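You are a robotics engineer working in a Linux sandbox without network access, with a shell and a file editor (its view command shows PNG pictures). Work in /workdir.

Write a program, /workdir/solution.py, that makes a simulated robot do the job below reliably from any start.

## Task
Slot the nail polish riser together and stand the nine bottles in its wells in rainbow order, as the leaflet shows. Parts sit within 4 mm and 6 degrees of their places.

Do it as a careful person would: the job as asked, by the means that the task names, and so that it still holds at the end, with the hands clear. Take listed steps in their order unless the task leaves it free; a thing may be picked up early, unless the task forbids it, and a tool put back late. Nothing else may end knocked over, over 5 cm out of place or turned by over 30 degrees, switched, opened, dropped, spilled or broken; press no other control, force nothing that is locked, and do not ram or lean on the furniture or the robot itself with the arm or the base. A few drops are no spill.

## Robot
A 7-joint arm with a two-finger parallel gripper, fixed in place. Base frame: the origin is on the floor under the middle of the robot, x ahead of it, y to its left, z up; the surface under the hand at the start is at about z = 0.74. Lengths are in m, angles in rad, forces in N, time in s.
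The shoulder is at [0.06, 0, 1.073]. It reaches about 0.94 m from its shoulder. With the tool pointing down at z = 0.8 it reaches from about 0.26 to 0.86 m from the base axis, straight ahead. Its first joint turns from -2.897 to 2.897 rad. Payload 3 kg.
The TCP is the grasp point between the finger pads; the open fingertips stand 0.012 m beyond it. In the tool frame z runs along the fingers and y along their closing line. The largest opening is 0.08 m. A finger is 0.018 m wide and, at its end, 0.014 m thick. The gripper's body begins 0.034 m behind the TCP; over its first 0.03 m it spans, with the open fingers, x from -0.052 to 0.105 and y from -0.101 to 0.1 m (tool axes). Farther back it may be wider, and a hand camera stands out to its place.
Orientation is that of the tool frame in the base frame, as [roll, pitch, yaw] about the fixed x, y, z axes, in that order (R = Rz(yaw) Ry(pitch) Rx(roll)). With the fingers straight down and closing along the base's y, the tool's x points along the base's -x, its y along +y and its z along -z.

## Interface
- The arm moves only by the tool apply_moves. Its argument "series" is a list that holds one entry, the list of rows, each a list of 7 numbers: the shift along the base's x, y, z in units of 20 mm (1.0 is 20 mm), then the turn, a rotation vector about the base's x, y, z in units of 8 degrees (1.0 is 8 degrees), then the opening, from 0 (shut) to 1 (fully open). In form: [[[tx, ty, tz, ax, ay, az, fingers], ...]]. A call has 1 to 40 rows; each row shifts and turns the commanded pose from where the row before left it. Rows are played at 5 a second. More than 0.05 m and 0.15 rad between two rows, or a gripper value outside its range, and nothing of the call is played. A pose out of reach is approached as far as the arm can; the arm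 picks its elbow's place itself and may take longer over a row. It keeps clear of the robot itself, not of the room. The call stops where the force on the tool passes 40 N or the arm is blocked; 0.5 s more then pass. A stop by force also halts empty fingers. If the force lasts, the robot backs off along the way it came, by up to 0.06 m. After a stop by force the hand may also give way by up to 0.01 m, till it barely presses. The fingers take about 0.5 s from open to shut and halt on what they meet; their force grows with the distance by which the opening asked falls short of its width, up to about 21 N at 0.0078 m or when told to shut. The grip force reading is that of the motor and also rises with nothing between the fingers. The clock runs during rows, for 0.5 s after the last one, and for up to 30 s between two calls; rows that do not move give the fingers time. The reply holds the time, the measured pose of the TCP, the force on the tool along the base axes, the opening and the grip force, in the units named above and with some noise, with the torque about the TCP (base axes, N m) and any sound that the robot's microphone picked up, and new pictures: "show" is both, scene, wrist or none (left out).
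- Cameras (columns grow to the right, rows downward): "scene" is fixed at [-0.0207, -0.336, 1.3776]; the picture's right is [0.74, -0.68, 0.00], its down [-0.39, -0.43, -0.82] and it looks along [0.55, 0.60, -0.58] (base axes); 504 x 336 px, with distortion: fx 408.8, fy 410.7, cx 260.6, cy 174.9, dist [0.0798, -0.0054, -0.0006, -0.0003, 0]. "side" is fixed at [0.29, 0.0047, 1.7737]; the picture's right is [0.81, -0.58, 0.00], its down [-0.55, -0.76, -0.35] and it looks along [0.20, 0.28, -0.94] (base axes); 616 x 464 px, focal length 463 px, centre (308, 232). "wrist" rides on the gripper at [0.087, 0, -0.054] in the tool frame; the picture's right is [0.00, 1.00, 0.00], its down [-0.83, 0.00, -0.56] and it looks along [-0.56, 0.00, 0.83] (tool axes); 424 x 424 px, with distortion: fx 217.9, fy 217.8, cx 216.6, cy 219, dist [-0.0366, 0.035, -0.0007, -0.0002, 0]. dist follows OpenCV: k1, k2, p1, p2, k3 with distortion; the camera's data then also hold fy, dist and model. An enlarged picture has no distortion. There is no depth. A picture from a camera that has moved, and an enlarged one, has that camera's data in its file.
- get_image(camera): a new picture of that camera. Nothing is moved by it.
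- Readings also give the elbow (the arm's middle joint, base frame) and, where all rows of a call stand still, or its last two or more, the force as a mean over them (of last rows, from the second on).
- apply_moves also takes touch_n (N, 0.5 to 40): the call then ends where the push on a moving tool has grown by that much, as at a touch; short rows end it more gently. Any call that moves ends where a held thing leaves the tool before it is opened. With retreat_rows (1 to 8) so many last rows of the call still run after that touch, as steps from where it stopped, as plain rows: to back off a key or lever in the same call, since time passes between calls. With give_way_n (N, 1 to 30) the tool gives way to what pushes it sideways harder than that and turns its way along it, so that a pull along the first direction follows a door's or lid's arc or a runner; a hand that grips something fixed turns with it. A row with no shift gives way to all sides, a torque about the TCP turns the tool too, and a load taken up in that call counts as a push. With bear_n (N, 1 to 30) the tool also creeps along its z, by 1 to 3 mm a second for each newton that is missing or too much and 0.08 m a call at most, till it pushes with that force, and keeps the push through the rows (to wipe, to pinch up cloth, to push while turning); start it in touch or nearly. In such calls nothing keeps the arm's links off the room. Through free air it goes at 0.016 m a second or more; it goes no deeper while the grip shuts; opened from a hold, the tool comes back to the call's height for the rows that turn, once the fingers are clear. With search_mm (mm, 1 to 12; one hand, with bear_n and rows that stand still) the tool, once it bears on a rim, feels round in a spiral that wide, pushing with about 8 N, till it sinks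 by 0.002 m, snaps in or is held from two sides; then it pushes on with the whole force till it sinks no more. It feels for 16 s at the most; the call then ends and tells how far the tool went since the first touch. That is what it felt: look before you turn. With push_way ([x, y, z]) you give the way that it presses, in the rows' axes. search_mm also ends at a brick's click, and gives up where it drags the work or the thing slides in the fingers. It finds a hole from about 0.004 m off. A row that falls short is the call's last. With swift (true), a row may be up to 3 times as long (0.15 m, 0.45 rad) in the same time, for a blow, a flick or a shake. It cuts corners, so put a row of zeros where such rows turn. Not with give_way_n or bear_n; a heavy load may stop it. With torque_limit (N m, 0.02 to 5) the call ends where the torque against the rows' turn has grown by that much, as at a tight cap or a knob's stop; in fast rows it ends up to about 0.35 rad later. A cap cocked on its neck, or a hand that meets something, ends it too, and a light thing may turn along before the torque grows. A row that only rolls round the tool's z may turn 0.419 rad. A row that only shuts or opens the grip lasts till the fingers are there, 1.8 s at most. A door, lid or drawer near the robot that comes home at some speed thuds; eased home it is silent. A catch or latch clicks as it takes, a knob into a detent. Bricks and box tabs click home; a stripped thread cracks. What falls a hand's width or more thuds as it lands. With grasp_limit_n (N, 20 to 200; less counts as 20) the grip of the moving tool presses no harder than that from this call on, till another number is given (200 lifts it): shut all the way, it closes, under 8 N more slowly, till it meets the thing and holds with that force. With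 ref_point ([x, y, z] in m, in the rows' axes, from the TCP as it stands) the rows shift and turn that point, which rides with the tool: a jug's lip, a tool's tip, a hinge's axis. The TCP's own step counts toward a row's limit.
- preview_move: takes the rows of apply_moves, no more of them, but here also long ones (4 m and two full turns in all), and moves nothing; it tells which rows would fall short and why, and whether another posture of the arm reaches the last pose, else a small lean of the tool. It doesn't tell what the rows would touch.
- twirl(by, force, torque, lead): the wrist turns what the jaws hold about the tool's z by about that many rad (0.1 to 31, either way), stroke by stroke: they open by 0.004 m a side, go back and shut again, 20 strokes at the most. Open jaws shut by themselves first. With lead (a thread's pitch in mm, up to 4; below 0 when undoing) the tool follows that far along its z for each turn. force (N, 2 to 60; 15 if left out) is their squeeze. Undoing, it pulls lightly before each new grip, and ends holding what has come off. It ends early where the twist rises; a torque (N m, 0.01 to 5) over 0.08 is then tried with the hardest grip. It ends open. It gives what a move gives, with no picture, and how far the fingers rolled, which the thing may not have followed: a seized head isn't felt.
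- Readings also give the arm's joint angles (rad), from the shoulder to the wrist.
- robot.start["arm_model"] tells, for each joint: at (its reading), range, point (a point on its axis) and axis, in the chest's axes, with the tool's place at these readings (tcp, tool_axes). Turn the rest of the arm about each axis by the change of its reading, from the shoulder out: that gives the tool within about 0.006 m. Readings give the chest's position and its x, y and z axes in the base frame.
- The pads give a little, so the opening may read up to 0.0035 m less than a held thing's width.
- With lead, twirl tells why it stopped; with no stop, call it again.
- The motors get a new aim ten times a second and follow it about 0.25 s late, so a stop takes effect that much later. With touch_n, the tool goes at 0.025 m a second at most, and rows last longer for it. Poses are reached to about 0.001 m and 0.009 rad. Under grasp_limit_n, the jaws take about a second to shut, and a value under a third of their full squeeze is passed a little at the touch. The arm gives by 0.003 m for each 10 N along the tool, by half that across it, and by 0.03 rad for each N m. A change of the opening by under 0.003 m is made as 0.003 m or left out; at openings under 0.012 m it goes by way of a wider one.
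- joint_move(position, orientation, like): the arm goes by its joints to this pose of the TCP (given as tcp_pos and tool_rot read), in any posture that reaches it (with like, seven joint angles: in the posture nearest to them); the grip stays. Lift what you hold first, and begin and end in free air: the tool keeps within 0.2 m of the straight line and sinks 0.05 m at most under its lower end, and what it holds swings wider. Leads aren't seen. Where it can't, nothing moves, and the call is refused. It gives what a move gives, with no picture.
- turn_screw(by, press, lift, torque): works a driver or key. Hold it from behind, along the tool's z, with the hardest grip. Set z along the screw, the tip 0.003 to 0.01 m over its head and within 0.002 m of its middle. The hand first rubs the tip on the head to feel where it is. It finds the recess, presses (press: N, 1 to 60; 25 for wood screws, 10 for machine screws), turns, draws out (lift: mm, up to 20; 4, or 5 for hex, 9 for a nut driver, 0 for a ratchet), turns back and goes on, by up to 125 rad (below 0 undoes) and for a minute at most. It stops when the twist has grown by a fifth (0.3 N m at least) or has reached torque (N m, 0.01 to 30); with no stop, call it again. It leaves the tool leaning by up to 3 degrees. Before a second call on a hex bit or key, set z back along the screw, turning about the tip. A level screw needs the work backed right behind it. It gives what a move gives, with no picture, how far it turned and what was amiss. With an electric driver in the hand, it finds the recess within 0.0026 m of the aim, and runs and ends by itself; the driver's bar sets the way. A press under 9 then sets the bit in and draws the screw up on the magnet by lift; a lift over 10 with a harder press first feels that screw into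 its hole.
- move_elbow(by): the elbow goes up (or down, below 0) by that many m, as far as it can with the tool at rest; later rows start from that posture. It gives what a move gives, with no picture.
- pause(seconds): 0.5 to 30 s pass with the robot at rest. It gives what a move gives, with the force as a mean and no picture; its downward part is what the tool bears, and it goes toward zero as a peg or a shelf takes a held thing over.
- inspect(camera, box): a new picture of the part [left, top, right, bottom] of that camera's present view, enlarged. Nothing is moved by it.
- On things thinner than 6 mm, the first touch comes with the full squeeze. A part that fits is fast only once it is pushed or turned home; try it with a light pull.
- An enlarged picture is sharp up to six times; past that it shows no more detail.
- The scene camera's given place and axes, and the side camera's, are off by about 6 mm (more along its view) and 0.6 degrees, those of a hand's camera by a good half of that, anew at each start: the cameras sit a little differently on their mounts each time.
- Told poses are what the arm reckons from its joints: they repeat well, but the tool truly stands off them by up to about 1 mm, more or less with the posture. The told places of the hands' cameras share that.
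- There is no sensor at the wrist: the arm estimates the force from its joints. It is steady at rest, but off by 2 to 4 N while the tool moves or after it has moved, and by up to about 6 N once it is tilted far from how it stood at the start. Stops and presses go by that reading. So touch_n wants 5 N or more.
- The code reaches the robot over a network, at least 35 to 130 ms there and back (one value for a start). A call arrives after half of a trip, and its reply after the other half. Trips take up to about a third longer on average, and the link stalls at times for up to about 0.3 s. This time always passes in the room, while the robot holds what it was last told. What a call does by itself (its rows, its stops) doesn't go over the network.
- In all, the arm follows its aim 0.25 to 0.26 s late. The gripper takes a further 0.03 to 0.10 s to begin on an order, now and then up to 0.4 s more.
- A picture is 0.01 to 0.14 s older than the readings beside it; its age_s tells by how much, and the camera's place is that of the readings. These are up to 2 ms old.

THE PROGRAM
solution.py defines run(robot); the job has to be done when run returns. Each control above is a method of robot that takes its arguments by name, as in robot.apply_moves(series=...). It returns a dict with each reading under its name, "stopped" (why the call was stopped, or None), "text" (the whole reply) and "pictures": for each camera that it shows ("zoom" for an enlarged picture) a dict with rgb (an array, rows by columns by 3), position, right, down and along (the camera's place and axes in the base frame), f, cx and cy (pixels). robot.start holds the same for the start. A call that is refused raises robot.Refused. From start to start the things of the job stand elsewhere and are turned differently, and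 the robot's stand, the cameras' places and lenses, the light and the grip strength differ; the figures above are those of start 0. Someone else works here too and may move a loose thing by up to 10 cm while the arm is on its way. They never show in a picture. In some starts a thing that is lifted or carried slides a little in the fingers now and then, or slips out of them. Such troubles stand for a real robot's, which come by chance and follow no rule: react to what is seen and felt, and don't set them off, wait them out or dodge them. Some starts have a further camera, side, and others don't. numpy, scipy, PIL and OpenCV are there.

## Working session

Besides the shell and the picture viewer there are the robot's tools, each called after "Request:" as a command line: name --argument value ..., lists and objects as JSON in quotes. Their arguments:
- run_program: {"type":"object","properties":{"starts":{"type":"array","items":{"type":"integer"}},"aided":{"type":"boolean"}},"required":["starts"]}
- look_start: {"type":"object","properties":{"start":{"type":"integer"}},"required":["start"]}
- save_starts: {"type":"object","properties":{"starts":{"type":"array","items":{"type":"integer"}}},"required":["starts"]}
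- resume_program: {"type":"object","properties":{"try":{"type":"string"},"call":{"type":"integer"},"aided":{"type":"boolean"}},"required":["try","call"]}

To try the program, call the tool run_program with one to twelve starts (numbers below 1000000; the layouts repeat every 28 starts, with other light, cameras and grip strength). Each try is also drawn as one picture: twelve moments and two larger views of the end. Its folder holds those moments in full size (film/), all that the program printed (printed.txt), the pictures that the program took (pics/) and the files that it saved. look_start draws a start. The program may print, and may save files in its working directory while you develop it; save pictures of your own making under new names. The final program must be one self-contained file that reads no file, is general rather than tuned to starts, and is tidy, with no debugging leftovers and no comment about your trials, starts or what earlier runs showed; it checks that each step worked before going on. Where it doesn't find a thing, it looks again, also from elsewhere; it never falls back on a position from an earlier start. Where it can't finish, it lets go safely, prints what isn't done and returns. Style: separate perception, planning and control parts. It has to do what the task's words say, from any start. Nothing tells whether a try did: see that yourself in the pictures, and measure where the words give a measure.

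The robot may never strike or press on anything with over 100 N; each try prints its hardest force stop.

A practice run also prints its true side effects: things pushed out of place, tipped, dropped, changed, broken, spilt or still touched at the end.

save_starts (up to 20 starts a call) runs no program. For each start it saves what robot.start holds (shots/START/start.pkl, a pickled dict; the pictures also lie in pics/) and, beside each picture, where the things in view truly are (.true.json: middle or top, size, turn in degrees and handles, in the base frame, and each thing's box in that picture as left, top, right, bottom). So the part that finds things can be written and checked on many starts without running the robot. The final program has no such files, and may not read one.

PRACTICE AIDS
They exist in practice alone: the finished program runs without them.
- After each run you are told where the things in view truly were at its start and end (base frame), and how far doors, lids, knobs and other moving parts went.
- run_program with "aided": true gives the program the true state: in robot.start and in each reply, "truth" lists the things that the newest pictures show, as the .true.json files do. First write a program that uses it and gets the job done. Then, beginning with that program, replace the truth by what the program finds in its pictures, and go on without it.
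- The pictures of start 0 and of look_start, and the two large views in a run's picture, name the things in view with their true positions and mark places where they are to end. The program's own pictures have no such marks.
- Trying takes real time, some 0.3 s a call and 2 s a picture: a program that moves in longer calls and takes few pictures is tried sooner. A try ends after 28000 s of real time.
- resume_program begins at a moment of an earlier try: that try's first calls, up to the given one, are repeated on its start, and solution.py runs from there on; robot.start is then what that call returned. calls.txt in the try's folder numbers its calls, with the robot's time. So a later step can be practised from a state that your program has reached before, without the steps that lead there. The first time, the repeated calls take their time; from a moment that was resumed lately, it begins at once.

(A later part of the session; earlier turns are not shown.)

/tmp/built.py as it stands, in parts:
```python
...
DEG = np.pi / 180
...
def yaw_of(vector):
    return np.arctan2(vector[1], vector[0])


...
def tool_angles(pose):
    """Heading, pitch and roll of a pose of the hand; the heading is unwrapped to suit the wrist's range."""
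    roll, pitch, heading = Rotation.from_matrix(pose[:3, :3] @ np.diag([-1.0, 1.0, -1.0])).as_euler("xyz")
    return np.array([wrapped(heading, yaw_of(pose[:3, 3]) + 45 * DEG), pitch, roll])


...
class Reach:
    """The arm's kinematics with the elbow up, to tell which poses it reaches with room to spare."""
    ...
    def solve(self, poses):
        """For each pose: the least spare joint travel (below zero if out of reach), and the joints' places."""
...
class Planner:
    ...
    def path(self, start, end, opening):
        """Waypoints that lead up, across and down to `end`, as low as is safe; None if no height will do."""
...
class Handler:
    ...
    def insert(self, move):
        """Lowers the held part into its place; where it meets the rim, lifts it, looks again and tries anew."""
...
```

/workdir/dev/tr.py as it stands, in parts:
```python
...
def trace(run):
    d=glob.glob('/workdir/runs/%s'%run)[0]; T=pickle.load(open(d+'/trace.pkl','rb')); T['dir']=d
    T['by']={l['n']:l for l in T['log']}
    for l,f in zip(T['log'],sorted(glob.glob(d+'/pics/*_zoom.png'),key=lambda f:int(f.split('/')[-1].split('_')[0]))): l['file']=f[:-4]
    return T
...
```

Request:
run_program --starts '[24,52,80,6,3,11,13,15,16,20,25,26]' --aided true

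```text
start 24: the program ran to its end; ended at 541 s after 261 calls; force stops 0; side effects: none; picture: runs/022_start24/film.png
truly, at the start (base frame, m): riser base middle [0.474, 0.151, 0.755], turned 7.0 degrees; stepped side panel middle [0.567, -0.221, 0.803], turned -90.0 degrees; stepped side panel middle [0.567, -0.269, 0.803], turned -90.0 degrees; riser shelf middle [0.438, 0.444, 0.753], turned 119.0 degrees; riser shelf middle [0.588, 0.42, 0.756], turned -90.0 degrees; riser shelf middle [0.665, 0.42, 0.756], turned -90.0 degrees; polish bottle middle [0.528, -0.032, 0.787], turned -161.0 degrees; polish bottle middle [0.629, -0.156, 0.787], turned -90.0 degrees; polish bottle middle [0.396, 0.001, 0.779], turned 141.0 degrees; polish bottle middle [0.567, -0.156, 0.787], turned -90.0 degrees; polish bottle middle [0.615, -0.026, 0.787], turned -139.0 degrees; polish bottle middle [0.462, 0.0, 0.779], turned 31.0 degrees; polish bottle middle [0.429, -0.087, 0.779], turned 163.0 degrees; polish bottle middle [0.505, -0.156, 0.787], turned -90.0 degrees; polish bottle middle [0.629, -0.094, 0.787], turned -90.0 degrees; panel holder middle [0.577, -0.245, 0.756], turned -90.0 degrees
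truly, at the end (base frame, m): riser base middle [0.473, 0.151, 0.755], turned 7.0 degrees; stepped side panel middle [0.367, 0.137, 0.798], turned 7.0 degrees; stepped side panel middle [0.575, 0.165, 0.809], turned 7.0 degrees; riser shelf middle [0.462, 0.201, 0.845], turned -172.0 degrees; riser shelf middle [0.471, 0.152, 0.815], turned -172.0 degrees; riser shelf middle [0.478, 0.101, 0.786], turned 7.0 degrees; polish bottle middle [0.401, 0.193, 0.879], turned -150.0 degrees; polish bottle middle [0.46, 0.201, 0.882], turned -39.0 degrees; polish bottle middle [0.52, 0.21, 0.885], turned 148.0 degrees; polish bottle middle [0.41, 0.145, 0.849], turned -23.0 degrees; polish bottle middle [0.469, 0.152, 0.852], turned -54.0 degrees; polish bottle middle [0.529, 0.159, 0.856], turned -21.0 degrees; polish bottle middle [0.417, 0.093, 0.82], turned 107.0 degrees; polish bottle middle [0.476, 0.101, 0.823], turned 9.0 degrees; polish bottle middle [0.536, 0.109, 0.826], turned 2.0 degrees; beige felt board middle [0.66, 0.14, 0.744], turned -90.0 degrees
The riser is built and the nine bottles stand in rainbow order.

start 52: the program ran to its end; ended at 396 s after 182 calls; force stops 0; side effects: none; picture: runs/022_start52/film.png
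truly, at the start (base frame, m): riser base middle [0.474, 0.151, 0.755], turned 7.0 degrees; stepped side panel middle [0.567, -0.221, 0.803], turned -90.0 degrees; stepped side panel middle [0.567, -0.269, 0.803], turned -90.0 degrees; riser shelf middle [0.438, 0.444, 0.753], turned 119.0 degrees; riser shelf middle [0.588, 0.42, 0.756], turned -90.0 degrees; riser shelf middle [0.665, 0.42, 0.756], turned -90.0 degrees; polish bottle middle [0.528, -0.032, 0.787], turned -161.0 degrees; polish bottle middle [0.629, -0.156, 0.787], turned -90.0 degrees; polish bottle middle [0.396, 0.001, 0.779], turned 141.0 degrees; polish bottle middle [0.567, -0.156, 0.787], turned -90.0 degrees; polish bottle middle [0.615, -0.026, 0.787], turned -139.0 degrees; polish bottle middle [0.462, 0.0, 0.779], turned 31.0 degrees; polish bottle middle [0.429, -0.088, 0.779], turned 163.0 degrees; polish bottle middle [0.505, -0.156, 0.787], turned -90.0 degrees; polish bottle middle [0.629, -0.094, 0.787], turned -90.0 degrees; beige felt board middle [0.66, 0.14, 0.744], turned -90.0 degrees
truly, at the end (base frame, m): riser base middle [0.474, 0.151, 0.755], turned 7.0 degrees; stepped side panel middle [0.367, 0.138, 0.798], turned 7.0 degrees; stepped side panel middle [0.575, 0.164, 0.809], turned 7.0 degrees; riser shelf middle [0.463, 0.2, 0.845], turned 7.0 degrees; riser shelf middle [0.47, 0.151, 0.815], turned 7.0 degrees; riser shelf middle [0.478, 0.102, 0.786], turned 7.0 degrees; polish bottle middle [0.403, 0.192, 0.879], turned -150.0 degrees; polish bottle middle [0.462, 0.2, 0.882], turned -39.0 degrees; polish bottle middle [0.396, 0.001, 0.779], turned 141.0 degrees; polish bottle middle [0.567, -0.156, 0.787], turned -90.0 degrees; polish bottle middle [0.615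, -0.026, 0.787], turned -139.0 degrees; polish bottle middle [0.462, 0.0, 0.779], turned 31.0 degrees; polish bottle middle [0.429, -0.088, 0.779], turned 163.0 degrees; polish bottle middle [0.505, -0.156, 0.787], turned -90.0 degrees; polish bottle middle [0.629, -0.094, 0.787], turned -90.0 degrees; beige felt board middle [0.66, 0.14, 0.744], turned -90.0 degrees
Setback: stopped in row 9: the held thing left the tool; the commanded pose is now the measured one
Stopped: dev end. Not in place: yellow, green, teal, blue, purple, pink, black.

start 80: the program ran to its end; ended at 310 s after 158 calls; force stops 0; side effects: none; picture: runs/022_start80/film.png
truly, at the start (base frame, m): riser base middle [0.474, 0.151, 0.755], turned 7.0 degrees; stepped side panel middle [0.567, -0.221, 0.803], turned -90.0 degrees; stepped side panel middle [0.567, -0.269, 0.803], turned -90.0 degrees; riser shelf middle [0.438, 0.444, 0.753], turned 119.0 degrees; riser shelf middle [0.588, 0.42, 0.756], turned -90.0 degrees; riser shelf middle [0.665, 0.42, 0.756], turned -90.0 degrees; polish bottle middle [0.528, -0.032, 0.787], turned -161.0 degrees; polish bottle middle [0.629, -0.156, 0.787], turned -90.0 degrees; polish bottle middle [0.396, 0.001, 0.779], turned 141.0 degrees; polish bottle middle [0.567, -0.156, 0.787], turned -90.0 degrees; polish bottle middle [0.615, -0.026, 0.787], turned -139.0 degrees; polish bottle middle [0.462, 0.0, 0.779], turned 31.0 degrees; polish bottle middle [0.429, -0.088, 0.779], turned 163.0 degrees; polish bottle middle [0.505, -0.156, 0.787], turned -90.0 degrees; polish bottle middle [0.629, -0.094, 0.787], turned -90.0 degrees; panel holder middle [0.577, -0.245, 0.756], turned -90.0 degrees
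truly, at the end (base frame, m): riser base middle [0.473, 0.151, 0.755], turned 7.0 degrees; stepped side panel middle [0.367, 0.138, 0.798], turned 7.0 degrees; stepped side panel middle [0.575, 0.164, 0.809], turned 7.0 degrees; riser shelf middle [0.463, 0.201, 0.845], turned 7.0 degrees; riser shelf middle [0.47, 0.151, 0.815], turned -173.0 degrees; riser shelf middle [0.478, 0.101, 0.786], turned 7.0 degrees; polish bottle middle [0.402, 0.194, 0.879], turned -135.0 degrees; polish bottle middle [0.461, 0.202, 0.882], turned -9.0 degrees; polish bottle middle [0.396, 0.001, 0.779], turned 141.0 degrees; polish bottle middle [0.567, -0.156, 0.787], turned -90.0 degrees; polish bottle middle [0.615, -0.026, 0.787], turned -139.0 degrees; polish bottle middle [0.462, 0.0, 0.779], turned 31.0 degrees; polish bottle middle [0.429, -0.088, 0.779], turned 163.0 degrees; polish bottle middle [0.505, -0.156, 0.787], turned -90.0 degrees; polish bottle middle [0.629, -0.094, 0.787], turned -90.0 degrees; beige felt board middle [0.66, 0.14, 0.744], turned -90.0 degrees
Stopped: dev end. Not in place: yellow, green, teal, blue, purple, pink, black.

start 6: the program ran to its end; ended at 484 s after 220 calls; force stops 0; side effects: none; picture: runs/022_start6/film.png
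truly, at the start (base frame, m): riser base middle [0.577, 0.29, 0.756], turned -90.0 degrees; stepped side panel middle [0.567, -0.071, 0.803], turned -90.0 degrees; stepped side panel middle [0.567, -0.119, 0.803], turned -90.0 degrees; riser shelf middle [0.422, 0.49, 0.753], turned -161.0 degrees; riser shelf middle [0.588, 0.57, 0.756], turned -90.0 degrees; riser shelf middle [0.714, 0.547, 0.756], turned 96.0 degrees; polish bottle middle [0.381, 0.016, 0.779], turned 26.0 degrees; polish bottle middle [0.621, 0.025, 0.787], turned -89.0 degrees; polish bottle middle [0.499, 0.07, 0.787], turned -177.0 degrees; polish bottle middle [0.426, 0.084, 0.779], turned -52.0 degrees; polish bottle middle [0.629, 0.118, 0.787], turned -90.0 degrees; polish bottle middle [0.503, 0.015, 0.787], turned -19.0 degrees; polish bottle middle [0.567, 0.118, 0.787], turned -90.0 degrees; polish bottle middle [0.371, 0.168, 0.779], turned -95.0 degrees; polish bottle middle [0.554, 0.069, 0.787], turned -162.0 degrees; beige felt board middle [0.66, 0.29, 0.744], turned -90.0 degrees
truly, at the end (base frame, m): riser base middle [0.577, 0.29, 0.756], turned -90.0 degrees; stepped side panel middle [0.577, 0.395, 0.804], turned -90.0 degrees; stepped side panel middle [0.577, 0.185, 0.804], turned -90.0 degrees; riser shelf middle [0.578, 0.29, 0.816], turned 90.0 degrees; riser shelf middle [0.527, 0.29, 0.786], turned -90.0 degrees; riser shelf middle [0.627, 0.29, 0.846], turned -90.0 degrees; polish bottle middle [0.626, 0.349, 0.883], turned -51.0 degrees; polish bottle middle [0.627, 0.29, 0.883], turned -151.0 degrees; polish bottle middle [0.627, 0.23, 0.883], turned 87.0 degrees; polish bottle middle [0.577, 0.351, 0.853], turned 87.0 degrees; polish bottle middle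 [0.578, 0.289, 0.853], turned 170.0 degrees; polish bottle middle [0.578, 0.229, 0.853], turned -50.0 degrees; polish bottle middle [0.567, 0.118, 0.787], turned -90.0 degrees; polish bottle middle [0.371, 0.168, 0.779], turned -95.0 degrees; polish bottle middle [0.554, 0.069, 0.787], turned -162.0 degrees; beige felt board middle [0.66, 0.29, 0.744], turned -90.0 degrees
Setback: injected: the held thing left the tool
Stopped: dev end. Not in place: purple, pink, black.

start 3: the program ran to its end; ended at 748 s after 323 calls; force stops 0; side effects: none; picture: runs/022_start3/film.png
truly, at the start (base frame, m): riser base middle [0.584, 0.236, 0.756], turned -177.0 degrees; stepped side panel middle [0.617, -0.121, 0.803], turned -90.0 degrees; stepped side panel middle [0.617, -0.169, 0.803], turned -90.0 degrees; riser shelf middle [0.451, 0.499, 0.748], turned -82.0 degrees; riser shelf middle [0.638, 0.52, 0.756], turned -90.0 degrees; riser shelf middle [0.715, 0.52, 0.756], turned -90.0 degrees; polish bottle middle [0.617, 0.006, 0.787], turned -90.0 degrees; polish bottle middle [0.679, -0.056, 0.787], turned -90.0 degrees; polish bottle middle [0.555, 0.068, 0.787], turned -90.0 degrees; polish bottle middle [0.58, -0.058, 0.787], turned 93.0 degrees; polish bottle middle [0.439, 0.024, 0.779], turned -33.0 degrees; polish bottle middle [0.555, 0.006, 0.787], turned -90.0 degrees; polish bottle middle [0.635, 0.069, 0.787], turned 163.0 degrees; polish bottle middle [0.466, 0.079, 0.779], turned 108.0 degrees; polish bottle middle [0.679, 0.006, 0.787], turned -90.0 degrees; beige felt board middle [0.71, 0.24, 0.744], turned -90.0 degrees
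truly, at the end (base frame, m): riser base middle [0.584, 0.236, 0.756], turned -177.0 degrees; stepped side panel middle [0.689, 0.242, 0.804], turned 3.0 degrees; stepped side panel middle [0.479, 0.23, 0.804], turned 3.0 degrees; riser shelf middle [0.587, 0.187, 0.786], turned -177.0 degrees; riser shelf middle [0.584, 0.237, 0.816], turned -177.0 degrees; riser shelf middle [0.581, 0.286, 0.846], turned 3.0 degrees; polish bottle middle [0.522, 0.283, 0.883], turned -117.0 degrees; polish bottle middle [0.58, 0.287, 0.883], turned 173.0 degrees; polish bottle middle [0.642, 0.29, 0.883], turned -123.0 degrees; polish bottle middle [0.525, 0.234, 0.853], turned 10.0 degrees; polish bottle middle [0.584, 0.237, 0.853], turned -36.0 degrees; polish bottle middle [0.644, 0.24, 0.853], turned -89.0 degrees; polish bottle middle [0.527, 0.184, 0.823], turned -170.0 degrees; polish bottle middle [0.586, 0.187, 0.823], turned 101.0 degrees; polish bottle middle [0.646, 0.189, 0.823], turned -10.0 degrees; beige felt board middle [0.71, 0.24, 0.744], turned -90.0 degrees
Setback: injected: the held thing left the tool
Setback: injected: the held thing left the tool
Setback: blue is no longer where it was
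Setback: blue lies a little differently
Setback: injected: the held thing left the tool
The riser is built and the nine bottles stand in rainbow order.

start 11: the program ran to its end; ended at 416 s after 192 calls; force stops 0; side effects: none; picture: runs/022_start11/film.png
truly, at the start (base frame, m): riser base middle [0.342, 0.638, 0.756], turned 42.0 degrees; stepped side panel middle [0.557, 0.316, 0.803], turned -45.0 degrees; stepped side panel middle [0.591, 0.282, 0.803], turned -45.0 degrees; riser shelf middle [0.074, 0.721, 0.756], turned 140.0 degrees; riser shelf middle [0.118, 0.784, 0.756], turned -45.0 degrees; riser shelf middle [0.217, 0.857, 0.756], turned -13.0 degrees; polish bottle middle [0.568, 0.401, 0.787], turned 169.0 degrees; polish bottle middle [0.321, 0.249, 0.779], turned -37.0 degrees; polish bottle middle [0.474, 0.412, 0.787], turned -113.0 degrees; polish bottle middle [0.314, 0.353, 0.779], turned -26.0 degrees; polish bottle middle [0.467, 0.493, 0.787], turned -45.0 degrees; polish bottle middle [0.502, 0.359, 0.787], turned -58.0 degrees; polish bottle middle [0.403, 0.487, 0.787], turned 170.0 degrees; polish bottle middle [0.346, 0.445, 0.787], turned 169.0 degrees; polish bottle middle [0.39, 0.396, 0.787], turned 39.0 degrees; panel holder middle [0.581, 0.306, 0.756], turned -45.0 degrees
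truly, at the end (base frame, m): riser base middle [0.342, 0.638, 0.756], turned 42.0 degrees; stepped side panel middle [0.265, 0.567, 0.804], turned 42.0 degrees; stepped side panel middle [0.42, 0.708, 0.804], turned 42.0 degrees; riser shelf middle [0.377, 0.6, 0.786], turned -138.0 degrees; riser shelf middle [0.343, 0.637, 0.816], turned -138.0 degrees; riser shelf middle [0.309, 0.675, 0.846], turned 42.0 degrees; polish bottle middle [0.266, 0.634, 0.883], turned -134.0 degrees; polish bottle middle [0.31, 0.675, 0.883], turned -32.0 degrees; polish bottle middle [0.354, 0.715, 0.883], turned -142.0 degrees; polish bottle middle [0.314, 0.353, 0.779], turned -26.0 degrees; polish bottle middle [0.467, 0.493, 0.787], turned -45.0 degrees; polish bottle middle [0.502, 0.359, 0.787], turned -58.0 degrees; polish bottle middle [0.403, 0.487, 0.787], turned 170.0 degrees; polish bottle middle [0.346, 0.445, 0.787], turned 169.0 degrees; polish bottle middle [0.39, 0.396, 0.787], turned 39.0 degrees; beige felt board middle [0.367, 0.637, 0.744], turned -45.0 degrees
Setback: the hand fell short
Setback: the hand fell short
Setback: injected: the held thing left the tool
Setback: injected: the held thing left the tool
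Stopped: dev end. Not in place: green, teal, blue, purple, pink, black.

start 13: the program ran to its end; ended at 417 s after 171 calls; force stops 0; side effects: none; picture: runs/022_start13/film.png
truly, at the start (base frame, m): riser base middle [0.351, 0.64, 0.756], turned 136.0 degrees; stepped side panel middle [0.557, 0.315, 0.803], turned -45.0 degrees; stepped side panel middle [0.591, 0.281, 0.803], turned -45.0 degrees; riser shelf middle [0.209, 0.596, 0.756], turned -42.0 degrees; riser shelf middle [0.019, 0.614, 0.748], turned 123.0 degrees; riser shelf middle [0.173, 0.838, 0.756], turned -45.0 degrees; polish bottle middle [0.34, 0.465, 0.787], turned 87.0 degrees; polish bottle middle [0.328, 0.375, 0.779], turned 117.0 degrees; polish bottle middle [0.38, 0.405, 0.787], turned -45.0 degrees; polish bottle middle [0.46, 0.405, 0.787], turned 44.0 degrees; polish bottle middle [0.412, 0.45, 0.787], turned -96.0 degrees; polish bottle middle [0.548, 0.429, 0.787], turned 143.0 degrees; polish bottle middle [0.416, 0.359, 0.787], turned -131.0 degrees; polish bottle middle [0.519, 0.348, 0.787], turned -1.0 degrees; polish bottle middle [0.34, 0.262, 0.779], turned -10.0 degrees; beige felt board middle [0.368, 0.636, 0.744], turned -45.0 degrees
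truly, at the end (base frame, m): riser base middle [0.352, 0.64, 0.756], turned 136.0 degrees; stepped side panel middle [0.276, 0.714, 0.804], turned -44.0 degrees; stepped side panel middle [0.428, 0.568, 0.804], turned -44.0 degrees; riser shelf middle [0.352, 0.641, 0.816], turned -44.0 degrees; riser shelf middle [0.318, 0.605, 0.786], turned 136.0 degrees; riser shelf middle [0.42, 0.744, 0.764], turned -51.0 degrees; polish bottle middle [0.34, 0.465, 0.787], turned 87.0 degrees; polish bottle middle [0.328, 0.375, 0.779], turned 117.0 degrees; polish bottle middle [0.38, 0.405, 0.787], turned -45.0 degrees; polish bottle middle [0.46, 0.405, 0.787], turned 44.0 degrees; polish bottle middle [0.412, 0.45, 0.787], turned -96.0 degrees; polish bottle middle [0.548, 0.429, 0.787], turned 143.0 degrees; polish bottle middle [0.416, 0.359, 0.787], turned -131.0 degrees; polish bottle middle [0.519, 0.348, 0.787], turned -1.0 degrees; polish bottle middle [0.34, 0.262, 0.779], turned -10.0 degrees; beige felt board middle [0.368, 0.636, 0.744], turned -45.0 degrees
Setback: injected: the held thing left the tool
Setback: injected: the held thing left the tool
Setback: the hand fell short
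Setback: there is no free way
Setback: there is no free way
Setback: there is no free way
Setback: there is no free way
Setback: there is no free way
Setback: there is no free way
Setback: there is no free way
Setback: there is no free way
Setback: there is no free way
Setback: there is no free way
Setback: there is no free way
Setback: there is no free way
Setback: there is no free way
Setback: there is no free way
Setback: there is no free way
Setback: there is no free way
Setback: there is no free way
Setback: there is no free way
Setback: there is no free way
Setback: there is no free way
Setback: there is no free way
Setback: there is no free way
Setback: there is no free way
Setback: there is no free way
Setback: there is no free way
Stopped: it isn't getting any further. Not in place: top shelf, red, orange, yellow, green, teal, blue, purple, pink, black.

start 15: the program ran to its end; ended at 429 s after 215 calls; force stops 0; side effects: none; picture: runs/022_start15/film.png
truly, at the start (base frame, m): riser base middle [0.542, 0.278, 0.756], turned -9.0 degrees; stepped side panel middle [0.567, -0.071, 0.803], turned -90.0 degrees; stepped side panel middle [0.567, -0.119, 0.803], turned -90.0 degrees; riser shelf middle [0.425, 0.534, 0.753], turned 30.0 degrees; riser shelf middle [0.588, 0.57, 0.756], turned -90.0 degrees; riser shelf middle [0.665, 0.57, 0.756], turned -90.0 degrees; polish bottle middle [0.509, 0.128, 0.787], turned 160.0 degrees; polish bottle middle [0.614, -0.022, 0.787], turned -17.0 degrees; polish bottle middle [0.519, 0.028, 0.787], turned 98.0 degrees; polish bottle middle [0.57, 0.047, 0.787], turned 93.0 degrees; polish bottle middle [0.629, 0.118, 0.787], turned -90.0 degrees; polish bottle middle [0.378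, 0.111, 0.779], turned 65.0 degrees; polish bottle middle [0.567, 0.118, 0.787], turned -90.0 degrees; polish bottle middle [0.393, 0.021, 0.779], turned -48.0 degrees; polish bottle middle [0.628, 0.043, 0.787], turned 4.0 degrees; panel holder middle [0.577, -0.095, 0.756], turned -90.0 degrees
truly, at the end (base frame, m): riser base middle [0.542, 0.278, 0.756], turned -9.0 degrees; stepped side panel middle [0.646, 0.261, 0.804], turned -9.0 degrees; stepped side panel middle [0.439, 0.295, 0.804], turned -9.0 degrees; riser shelf middle [0.534, 0.228, 0.786], turned 171.0 degrees; riser shelf middle [0.543, 0.278, 0.816], turned 171.0 degrees; riser shelf middle [0.551, 0.327, 0.846], turned -9.0 degrees; polish bottle middle [0.492, 0.336, 0.883], turned 137.0 degrees; polish bottle middle [0.551, 0.327, 0.883], turned -11.0 degrees; polish bottle middle [0.611, 0.316, 0.883], turned 86.0 degrees; polish bottle middle [0.484, 0.287, 0.853], turned 124.0 degrees; polish bottle middle [0.544, 0.278, 0.853], turned -51.0 degrees; polish bottle middle [0.603, 0.267, 0.853], turned -20.0 degrees; polish bottle middle [0.567, 0.118, 0.787], turned -90.0 degrees; polish bottle middle [0.393, 0.021, 0.779], turned -48.0 degrees; polish bottle middle [0.628, 0.043, 0.787], turned 4.0 degrees; beige felt board middle [0.66, 0.29, 0.744], turned -90.0 degrees
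Setback: injected: the held thing left the tool
Setback: injected: the held thing left the tool
Stopped: dev end. Not in place: purple, pink, black.

start 16: the program ran to its end; ended at 364 s after 164 calls; force stops 0; side effects: none; picture: runs/022_start16/film.png
truly, at the start (base frame, m): riser base middle [0.541, 0.255, 0.756], turned -6.0 degrees; stepped side panel middle [0.567, -0.121, 0.803], turned -90.0 degrees; stepped side panel middle [0.567, -0.169, 0.803], turned -90.0 degrees; riser shelf middle [0.442, 0.59, 0.753], turned 117.0 degrees; riser shelf middle [0.588, 0.52, 0.756], turned -90.0 degrees; riser shelf middle [0.665, 0.52, 0.756], turned -90.0 degrees; polish bottle middle [0.399, 0.092, 0.779], turned 160.0 degrees; polish bottle middle [0.502, 0.053, 0.787], turned -1.0 degrees; polish bottle middle [0.619, 0.016, 0.787], turned 113.0 degrees; polish bottle middle [0.535, -0.068, 0.787], turned 161.0 degrees; polish bottle middle [0.629, 0.068, 0.787], turned -90.0 degrees; polish bottle middle [0.361, 0.028, 0.779], turned 79.0 degrees; polish bottle middle [0.431, 0.03, 0.779], turned -10.0 degrees; polish bottle middle [0.619, -0.072, 0.787], turned 101.0 degrees; polish bottle middle [0.567, 0.07, 0.787], turned 44.0 degrees; panel holder middle [0.577, -0.145, 0.756], turned -90.0 degrees
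truly, at the end (base frame, m): riser base middle [0.541, 0.255, 0.756], turned -6.0 degrees; stepped side panel middle [0.437, 0.266, 0.804], turned -6.0 degrees; stepped side panel middle [0.645, 0.244, 0.804], turned -6.0 degrees; riser shelf middle [0.542, 0.254, 0.816], turned -6.0 degrees; riser shelf middle [0.535, 0.205, 0.786], turned 174.0 degrees; riser shelf middle [0.547, 0.304, 0.846], turned 174.0 degrees; polish bottle middle [0.399, 0.092, 0.779], turned 160.0 degrees; polish bottle middle [0.502, 0.053, 0.787], turned -1.0 degrees; polish bottle middle [0.619, 0.016, 0.787], turned 113.0 degrees; polish bottle middle [0.535, -0.068, 0.787], turned 161.0 degrees; polish bottle middle [0.637, 0.064, 0.787], turned -88.0 degrees; polish bottle middle [0.361, 0.028, 0.779], turned 79.0 degrees; polish bottle middle [0.431, 0.03, 0.779], turned -10.0 degrees; polish bottle middle [0.619, -0.072, 0.787], turned 101.0 degrees; polish bottle middle [0.563, 0.069, 0.787], turned 43.0 degrees; beige felt board middle [0.66, 0.24, 0.744], turned -90.0 degrees
Setback: injected: the held thing left the tool
Setback: injected: the held thing left the tool
Stopped: dev end. Not in place: red, orange, yellow, green, teal, blue, purple, pink, black.

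start 20: the program ran to its end; ended at 645 s after 189 calls; force stops 0; side effects: none; picture: runs/022_start20/film.png
truly, at the start (base frame, m): riser base middle [0.303, 0.658, 0.756], turned -153.0 degrees; stepped side panel middle [0.522, 0.351, 0.803], turned -45.0 degrees; stepped side panel middle [0.556, 0.317, 0.803], turned -45.0 degrees; riser shelf middle [0.029, 0.764, 0.756], turned -45.0 degrees; riser shelf middle [-0.032, 0.591, 0.748], turned 105.0 degrees; riser shelf middle [0.195, 0.837, 0.756], turned -154.0 degrees; polish bottle middle [0.419, 0.371, 0.787], turned -152.0 degrees; polish bottle middle [0.52, 0.441, 0.787], turned -45.0 degrees; polish bottle middle [0.248, 0.326, 0.779], turned 163.0 degrees; polish bottle middle [0.476, 0.397, 0.787], turned -45.0 degrees; polish bottle middle [0.37, 0.488, 0.787], turned 48.0 degrees; polish bottle middle [0.329, 0.354, 0.779], turned 163.0 degrees; polish bottle middle [0.394, 0.441, 0.787], turned 112.0 degrees; polish bottle middle [0.247, 0.411, 0.779], turned -141.0 degrees; polish bottle middle [0.476, 0.485, 0.787], turned -45.0 degrees
truly, at the end (base frame, m): riser base middle [0.303, 0.658, 0.756], turned -153.0 degrees; stepped side panel middle [0.445, 0.552, 0.772], turned 49.0 degrees; stepped side panel middle [0.209, 0.611, 0.804], turned 27.0 degrees; riser shelf middle [0.029, 0.764, 0.756], turned -45.0 degrees; riser shelf middle [-0.032, 0.591, 0.748], turned 105.0 degrees; riser shelf middle [0.195, 0.837, 0.756], turned -154.0 degrees; polish bottle middle [0.419, 0.371, 0.787], turned -152.0 degrees; polish bottle middle [0.52, 0.441, 0.787], turned -45.0 degrees; polish bottle middle [0.248, 0.326, 0.779], turned 163.0 degrees; polish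 bottle middle [0.476, 0.397, 0.787], turned -45.0 degrees; polish bottle middle [0.316, 0.473, 0.763], turned 105.0 degrees; polish bottle middle [0.329, 0.354, 0.779], turned 163.0 degrees; polish bottle middle [0.394, 0.441, 0.787], turned 112.0 degrees; polish bottle middle [0.247, 0.411, 0.779], turned -141.0 degrees; polish bottle middle [0.428, 0.514, 0.763], turned -131.0 degrees; panel holder middle [0.548, 0.339, 0.756], turned -45.0 degrees
Setback: injected: the held thing left the tool
Setback: the next part can't be seen or can't be got at
Setback: the next part can't be seen or can't be got at
Setback: the next part can't be seen or can't be got at
Stopped: it isn't getting any further. Not in place: right panel, bottom shelf, middle shelf, top shelf, red, orange, yellow, green, teal, blue, purple, pink, black.

start 25: the program ran to its end; ended at 565 s after 287 calls; force stops 0; side effects: none; picture: runs/022_start25/film.png
truly, at the start (base frame, m): riser base middle [0.658, 0.258, 0.756], turned 93.0 degrees; stepped side panel middle [0.567, -0.121, 0.803], turned -90.0 degrees; stepped side panel middle [0.567, -0.169, 0.803], turned -90.0 degrees; riser shelf middle [0.441, 0.422, 0.753], turned -131.0 degrees; riser shelf middle [0.588, 0.52, 0.756], turned -90.0 degrees; riser shelf middle [0.665, 0.52, 0.756], turned -90.0 degrees; polish bottle middle [0.424, 0.113, 0.779], turned 111.0 degrees; polish bottle middle [0.37, -0.034, 0.779], turned 75.0 degrees; polish bottle middle [0.51, 0.038, 0.787], turned -159.0 degrees; polish bottle middle [0.571, 0.019, 0.787], turned 152.0 degrees; polish bottle middle [0.527, 0.14, 0.787], turned 153.0 degrees; polish bottle middle [0.58, 0.072, 0.787], turned -104.0 degrees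; polish bottle middle [0.382, 0.06, 0.779], turned 4.0 degrees; polish bottle middle [0.544, -0.042, 0.787], turned -33.0 degrees; polish bottle middle [0.629, 0.006, 0.787], turned -90.0 degrees; beige felt board middle [0.66, 0.24, 0.744], turned -90.0 degrees
truly, at the end (base frame, m): riser base middle [0.658, 0.258, 0.756], turned 93.0 degrees; stepped side panel middle [0.654, 0.363, 0.804], turned -87.0 degrees; stepped side panel middle [0.664, 0.153, 0.804], turned -87.0 degrees; riser shelf middle [0.609, 0.255, 0.786], turned 93.0 degrees; riser shelf middle [0.659, 0.258, 0.816], turned -87.0 degrees; riser shelf middle [0.709, 0.26, 0.846], turned -87.0 degrees; polish bottle middle [0.706, 0.319, 0.883], turned 25.0 degrees; polish bottle middle [0.709, 0.259, 0.883], turned -15.0 degrees; polish bottle middle [0.712, 0.2, 0.883], turned 142.0 degrees; polish bottle middle [0.657, 0.318, 0.853], turned 79.0 degrees; polish bottle middle [0.659, 0.257, 0.853], turned 126.0 degrees; polish bottle middle [0.663, 0.197, 0.853], turned -144.0 degrees; polish bottle middle [0.607, 0.315, 0.823], turned 148.0 degrees; polish bottle middle [0.609, 0.254, 0.823], turned -40.0 degrees; polish bottle middle [0.613, 0.194, 0.823], turned -89.0 degrees; beige felt board middle [0.66, 0.24, 0.744], turned -90.0 degrees
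Setback: injected: the held thing left the tool
Setback: injected: the held thing left the tool
The riser is built and the nine bottles stand in rainbow order.

start 26: the program ran to its end; ended at 376 s after 185 calls; force stops 0; side effects: none; picture: runs/022_start26/film.png
truly, at the start (base frame, m): riser base middle [0.64, 0.243, 0.756], turned 176.0 degrees; stepped side panel middle [0.567, -0.121, 0.803], turned -90.0 degrees; stepped side panel middle [0.567, -0.169, 0.803], turned -90.0 degrees; riser shelf middle [0.545, 0.479, 0.756], turned -105.0 degrees; riser shelf middle [0.36, 0.406, 0.748], turned -81.0 degrees; riser shelf middle [0.698, 0.477, 0.756], turned 122.0 degrees; polish bottle middle [0.412, 0.123, 0.779], turned -5.0 degrees; polish bottle middle [0.629, -0.056, 0.787], turned -90.0 degrees; polish bottle middle [0.435, -0.028, 0.779], turned -95.0 degrees; polish bottle middle [0.567, -0.056, 0.787], turned -90.0 degrees; polish bottle middle [0.597, 0.115, 0.787], turned -76.0 degrees; polish bottle middle [0.429, 0.035, 0.779], turned -169.0 degrees; polish bottle middle [0.525, 0.062, 0.787], turned -57.0 degrees; polish bottle middle [0.499, -0.064, 0.787], turned -48.0 degrees; polish bottle middle [0.629, 0.006, 0.787], turned -90.0 degrees; panel holder middle [0.577, -0.145, 0.756], turned -90.0 degrees
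truly, at the end (base frame, m): riser base middle [0.64, 0.243, 0.756], turned 176.0 degrees; stepped side panel middle [0.535, 0.249, 0.804], turned -4.0 degrees; stepped side panel middle [0.745, 0.235, 0.804], turned -4.0 degrees; riser shelf middle [0.637, 0.192, 0.786], turned -4.0 degrees; riser shelf middle [0.641, 0.242, 0.816], turned -4.0 degrees; riser shelf middle [0.644, 0.292, 0.846], turned 176.0 degrees; polish bottle middle [0.584, 0.296, 0.883], turned -25.0 degrees; polish bottle middle [0.645, 0.291, 0.883], turned -74.0 degrees; polish bottle middle [0.704, 0.287, 0.883], turned -65.0 degrees; polish bottle middle [0.567, -0.056, 0.787], turned -90.0 degrees; polish bottle middle [0.597, 0.115, 0.787], turned -76.0 degrees; polish bottle middle [0.429, 0.035, 0.779], turned -169.0 degrees; polish bottle middle [0.525, 0.062, 0.787], turned -58.0 degrees; polish bottle middle [0.499, -0.064, 0.787], turned -48.0 degrees; polish bottle middle [0.629, 0.006, 0.787], turned -90.0 degrees; beige felt board middle [0.66, 0.24, 0.744], turned -90.0 degrees
Setback: injected: the held thing left the tool
Setback: injected: the held thing left the tool
Stopped: dev end. Not in place: green, teal, blue, purple, pink, black.
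```

```bash
cd /workdir; F='^ +[0-9]+ +[0-9]+ +(hold|riser) True|measure .* True'; grep -vE "$F" runs/022_start13/trace.txt | cut -c1-200 | uniq -f2 | tail -22 | head -20; echo; grep -vE "$F" runs/022_start11/trace.txt | cut -c1-200 | grep -B2 -A2 "fell short"; echo;  grep -vE "$F" runs/022_start20/trace.txt | cut -c1-200 | tail -24;  echo; grep -vE "$F" runs/022_start3/trace.txt | cut -c1-200 | grep -B6 -A5 "blue is no"; for s in 24 52 80; do grep -E "INSP|STRAI" runs/022_start$s/trace.txt | cut -c1-260; echo; done
```

```text
  76   176 PUT shelf 3 -> bottom shelf
  83   187   PRESS 7 height 1.4 [-0.1 -0.7  0.7  0.   0.3 -0.3]
  86   190 PICK shelf 2 -> middle shelf cost 1.7 at [0.209 0.597 0.756] tilt 1 pick [138.   0.  -1.] put [136.  -0.  -0.] open 51 real 703s
  92   202 PUT shelf 2 -> middle shelf
  92   202 INJECT drop after 6 rows
  94   202 SETBACK injected: the held thing left the tool
  99   216   measure shelf 3 False m 0.43 n 417 [-0.  0.  0. -0.  0.  0.] err [-0.7  0.7 -0.5] tilt 0.1/0
  99   216 find -> missing []
 103   252   measure shelf 3 False m 0.61 n 210 [ 0.  0.  0. -0.  0.  0.] err [ -1.7 -25.2  31.2] tilt 11.6/0
 103   252   measure shelf 3 False m 0.68 n 385 [ 0.  0.  0. -0.  0.  0.] err [ -1.7 -25.2  31.2] tilt 11.6/0
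 113   271 find -> missing []
 115   283 PICK shelf 2 -> middle shelf cost 1.3 at [0.285 0.622 0.801] tilt 0 pick [136.  -0.   0.] put [136.  -0.   0.] open 62 real 1089s
 121   297 PUT shelf 2 -> middle shelf
 128   307   PRESS 7 height 0.1 [ 0.1 -0.8  0.   0.2  0.   0.1]
 131   310 PICK shelf 1 -> top shelf cost 3.9 at [0.173 0.838 0.755] tilt 1 pick [-45.  24.  -1.] put [-44.  24.   0.] open 62 real 1268s
 137   327 PUT shelf 1 -> top shelf
 137   327 INJECT drop after 10 rows
 139   327 SETBACK injected: the held thing left the tool
 144   348 find -> missing ['shelf 1']
 145   380 SETBACK the hand fell short

  46   127 PUT panel 1 -> right panel
  53   138   PRESS 7 height 0.7 [ 0.1 -0.4  0.4 -0.2 -0.1 -0. ]
  57   144 SETBACK the hand fell short
  59   146 SETBACK the hand fell short
  64   153 INSPECTED 2 views; base tilt 0.4 err [ 1.5 -0.9 -0.5] tilt 0.4/0 | left panel [ 0.1 -0.6  0.1 -0.3 -0.4 -0.1] | right panel [-0.2 -0.3  1.4  0.1 -0.5 -0.3] 2
  64   153 PICK shelf 2 -> bottom shelf cost 0.4 at [0.075 0.72  0.756] tilt 0 pick [140.   0.   0.] put [222.  -0.  -0.] open 58 real 568s

  46   121 INJECT drop after 6 rows
  48   121 SETBACK injected: the held thing left the tool
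  53   135   measure teal False m 0.34 n 251 [-0.  0.  0. -0.  0.  0.] err [-22.6  47.3  -1.7] tilt 0.1/0
  53   135   measure black False m 0.24 n 278 [ 0.  0.  0. -0. -0.  0.] err [ 47.6 -28.9  23.9] tilt 0.3/90
  53   135 find -> missing ['black']
  67   178 find -> missing ['black']
  77   214 find -> missing ['black']
  87   249 find -> missing ['black']
  91   289 find -> missing ['black']
 101   314 find -> missing ['black']
 111   349 find -> missing ['black']
 121   381 find -> missing ['black']
 121   381 SETBACK the next part can't be seen or can't be got at
 125   421 find -> missing ['black']
 135   445 find -> missing ['black']
 145   480 find -> missing ['black']
 155   514 find -> missing ['black']
 155   514 SETBACK the next part can't be seen or can't be got at
 159   553 find -> missing ['black']
 169   578 find -> missing ['black']
 179   614 find -> missing ['black']
 189   645 find -> missing ['black']
 189   645 SETBACK the next part can't be seen or can't be got at
 189   645 END real 2259s cpu 406s mem 237

 198   488   PRESS 7 height 1.4 [ 0.5  0.4  1.4  0.  -0.  -0. ]
 201   492 PICK green -> green cost 0.9 at [ 0.467 -0.101  0.78 ] tilt 0 pick [ 48. -10.   0.] put [ 48. -10.  -0.] open 34 real 1976s
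 207   512 PUT green -> green
 214   524   PRESS 7 height 1.0 [ 1.   0.9  0.9 -0.1 -0.4  0. ]
 217   527 PICK blue -> blue cost 4.0 at [0.578 0.244 0.84 ] tilt 9 pick [120. -32. -11.] put [ 63. -34.  -0.] open 23 real 2079s
 219   539   measure blue False m 0.38 n 106 [ 0. -0. -0.  0. -0.  0.] err [ 16.6   6.4 -22.6] tilt 9.4/0
 219   539 SETBACK blue is no longer where it was
 223   548 find -> missing []
 223   548 PICK blue -> blue cost 3.9 at [0.565 0.236 0.854] tilt 1 pick [-67.  34.   1.] put [-42.  34.  -1.] open 23 real 2131s
 225   561 SETBACK blue lies a little differently
 225   561 PICK blue -> blue cost 2.3 at [0.56  0.239 0.86 ] tilt 2 pick [ 53. -11.   1.] put [78. -9. -0.] open 34 real 2160s
 232   582 PUT blue -> blue
  40   111 INSPECTED 2 views; base tilt 3.1 err [0.  0.2 0.7] tilt 3.1/3 | left panel [-0.2  0.6 -0.9 -0.3 -0.1  0.2] 1
  61   152 INSPECTED 2 views; base tilt 2.9 err [-0.1  0.1  0.5] tilt 2.9/3 | left panel [ 0.   0.7 -0.3 -0.2 -5.3  0.3] | right panel [ 0.6  0.7  0.6 -0.  -5.8  0. ] 2
  81   195 INSPECTED 2 views; base tilt 3.0 err [ 0.4 -0.1  0.6] tilt 3.0/3 | left panel [ 1.2 -1.1  0.1 -1.2 -0.7  0.3] | right panel [ 0.1 -0.2  1.  -1.  -0.1 -0.2] | bottom shelf [-0.1  0.3  0.2  1.2 -0.5  0.1] 3
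 261   541 INSPECTED 2 views; base tilt 3.5 err [ 0.7 -0.3  0.9] tilt 3.5/3 | left panel [ 1.2 -1.1  0.1 -1.2 -0.7  0.3] | right panel [ 0.1 -0.2  1.  -1.  -0.1 -0.2] | top shelf [ 0.8  1.1 -0.4 -0.1 -0.3  0.2] | middle shelf [ 0.7  1.  -0.3 -0.3 -0.2  0.2] | 

  40   107 INSPECTED 2 views; base tilt 3.2 err [ 1.4 -0.7 -0.9] tilt 3.2/3 | left panel [-0.4 -0.3 -0.2 -0.1  0.2  0.3] 1
  61   146 INSPECTED 2 views; base tilt 2.9 err [ 1.4 -0.5 -1.1] tilt 2.9/3 | left panel [ 0.2 -0.7 -0.2 -0.6 -5.6  0.3] | right panel [-0.  -0.2  0.6 -0.1 -0.3 -0.2] 2
  61   146 STRAIGHTEN panel 1 [ 0.2 -0.7 -0.2 -0.6 -5.6  0.3]
  71   168 INSPECTED 2 views; base tilt 2.8 err [ 1.4 -0.6 -1.1] tilt 2.8/3 | left panel [ 0.2 -0.6 -1.  -0.8 -5.9  0.2] | right panel [ 0.1 -0.4  0.5 -0.4 -0.4 -0.2] 2
  71   168 STRAIGHTEN panel 1 [ 0.2 -0.6 -1.  -0.8 -5.9  0.2]
  81   191 INSPECTED 2 views; base tilt 2.9 err [ 1.3 -0.5 -0.8] tilt 2.9/3 | left panel [ 0.3 -0.5  0.1 -0.2 -5.4  0.1] | right panel [-0.3 -1.2  1.4 -0.7 -0.3 -0.3] 2
 117   272 INSPECTED 2 views; base tilt 3.2 err [ 1.1 -0.7 -1.2] tilt 3.2/3 | left panel [-0.2  0.2 -0.8 -0.6 -0.2  0. ] | right panel [-0.3 -0.9  0.2 -1.2  0.4 -0.4] | bottom shelf [-0.5  0.4  0.4 -0.1  0.1  0.1] 3

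  50   116 INSPECTED 2 views; base tilt 2.7 err [-0.1  0.6 -0.3] tilt 2.7/3 | left panel [-0.4  0.  -1.2 -0.4 -0.6  0.1] 1
  71   155 INSPECTED 2 views; base tilt 2.9 err [-0.7  0.5 -0.5] tilt 2.9/3 | left panel [-0.1  0.1 -0.2 -0.2 -5.3  0.3] | right panel [ 0.6  0.7  0.7  0.1 -5.8 -0.1] 2
  93   196 INSPECTED 2 views; base tilt 3.1 err [ 5.   1.6 -2.6] tilt 3.1/3 | left panel [-4.1 -0.7  2.2 -2.8 -0.9  0.3] | right panel [-4.6  0.3  3.2 -2.  -0.5  0.1] | bottom shelf [-5.2  1.   4.2 -1.7 -0.7 -0.2] 3
```

```bash
cd /workdir; sed -n 76,120p runs/022_start52/trace.txt | grep -E "PRESS|SETB|PICK" | cut -c1-150; grep -A14 "PUT shelf.*bottom" runs/022_start80/trace.txt | cut -c1-170; sed -n 143,150p runs/022_start13/calls.txt; sed -n 54,62p runs/022_start11/calls.txt; cat > /tmp/t52.py <<'E'
import sys; sys.path.insert(0,'/workdir/dev')
from tr import *
for run,ns in (('022_start13',range(137,160)),('022_start11',range(53,66))):
    T=trace(run); R=Reach(T['start'])
    for l in T['log']:
        if l['n'] in ns: print(run,l['n'],l['who'],l['tool'][:3,3],tool_angles(l['tool'])/DEG,R.solve([l['tool']])[0], 'bearing',yaw_of(l['tool'][:3,3])/DEG)
print(T['start']['arm_model']['range'])
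E
python /tmp/t52.py
```

```text
 130   298   PRESS 7 height 2.4 [-1.  -0.   1.2 -0.3 -0.5 -0.2]
 133   301 PICK shelf 3 -> top shelf cost 0.5 at [0.454 0.35  0.752] tilt 3 pick [-44.  -2.   2.] put [187.   3.   0.] open 62 real 1258s
 146   332   PRESS 7 height 1.2 [-1.8 -0.2  0.3  0.  -0.4 -0.1]
 149   336 PICK orange -> orange cost 0.1 at [ 0.628 -0.157  0.786] tilt 0 pick [-44.  -0.   0.] put [ 7. -3.  0.] open 34 real 1488s
 162   365   PRESS 7 height 1.6 [ 0.3  0.4  1.5 -0.1  0.1  0. ]
 165   368 PICK red -> red cost 0.6 at [ 0.529 -0.033  0.785] tilt 0 pick [-4. 10. -0.] put [7. 7. 0.] open 34 real 1612s
  77   170 PUT shelf 3 -> bottom shelf
  79   175   hold True m 0.95 n 138 [ 0.8  0.4 -0.3  0.1 -0.   0.2] err [-0.1 -0.3 -0.8] tilt 3.0/3
  79   175   riser True m 0.85 n 47 [ 0.3 -0.2 -0.1 -0.2  0.   0.1] err [-0.4  0.4 -0.6] tilt 2.8/3
  81   179   hold True m 0.93 n 138 [-0.   0.1  0.   0.1 -0.  -0. ] err [-0.1  0.2 -0.6] tilt 3.1/3
  81   179   riser True m 0.83 n 32 [-0.3  0.1  0.3  0.   0.1  0. ] err [-0.7  0.4 -0.3] tilt 2.8/3
  84   182   hold True m 0.94 n 139 [-0.  -0.   0.   0.1  0.1  0. ] err [ 0.   0.4 -0.9] tilt 3.2/3
  84   182   PRESS 7 height 7.9 [-1.  -0.4  7.1 -0.3  0.3 -0.3]
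  86   184   hold True m 0.95 n 132 [ 0.  0. -0.  0.  0.  0.] err [-0.4 -0.2 -0.7] tilt 3.1/3
  86   184   PRESS 14 height 0.8 [-1.3 -0.7  0.2  0.2  0.2 -0.3]
  89   187   riser True m 0.74 n 112 [ 4.8  0.5  0.4 -0.2 -0.2 -0.1] err [4.9 1.5 0.3] tilt 3.0/3
  89   187   measure shelf 3 True m 0.94 n 165 [-2.  -0.4 -0.5  0.   0.1 -0.4] err [-0.6  0.5 -1.4] tilt 3.0/3
  93   196   riser True m 0.79 n 1283 [-0.1  0.  -0.   0.   0.1  0. ] err [ 5.   1.6 -2.6] tilt 3.1/3
  93   196 INSPECTED 2 views; base tilt 3.1 err [ 5.   1.6 -2.6] tilt 3.1/3 | left panel [-4.1 -0.7  2.2 -2.8 -0.9  0.3] | right panel [-4.6  0.3  3.2 -2.  -0.5  0.1] | b
  93   196 PICK shelf 2 -> middle shelf cost 0.2 at [0.588 0.421 0.755] tilt 0 pick [90. -0.  0.] put [ 7. -3.  2.] open 62 real 839s
  95   203   measure shelf 2 True m 0.97 n 179 [ 1.4 -0.4  0.2  0.  -0.1 -0.1] err [-0.2  0.1 -0.7] tilt 0.3/0
143 348.5 s apply_moves
144 348.6 s inspect
145 379.7 s apply_moves
146 380.6 s apply_moves
147 382.2 s apply_moves
148 383.8 s apply_moves
149 385.4 s apply_moves
150 386.9 s apply_moves
54 140.4 s apply_moves
55 141.9 s apply_moves
56 142.0 s inspect
57 143.8 s apply_moves
58 145.0 s apply_moves
59 145.8 s apply_moves
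60 146.9 s apply_moves
61 150.1 s apply_moves
62 150.1 s inspect
022_start13 142 views_of [0.34 0.68 1.03] [110.82  14.66   0.15] [0.14] bearing 63.22408015757052
022_start13 144 views_of [0.28 0.71 1.03] [20.96 14.72  0.19] [0.19] bearing 68.36965198414298
022_start11 53 press [0.4  0.73 0.83] [131.64 -15.1    0.65] [0.23] bearing 61.5973184149245
022_start11 56 release [0.4  0.73 0.9 ] [131.64 -15.13   0.63] [0.27] bearing 61.59872300794247
022_start11 62 views_of [0.35 0.6  1.06] [102.02  15.08   0.12] [0.66] bearing 59.60739596349474
022_start11 64 views_of [0.38 0.62 1.06] [161.97  15.37   0.18] [0.79] bearing 58.57289110367647
[[-2.86234, 2.86234], [-1.72788, 1.72788], [-2.86234, 2.86234], [0.10472, 3.03687], [-2.86234, 2.86234], [-0.57596, 3.12414], [-3.64774, 2.07694]]
```

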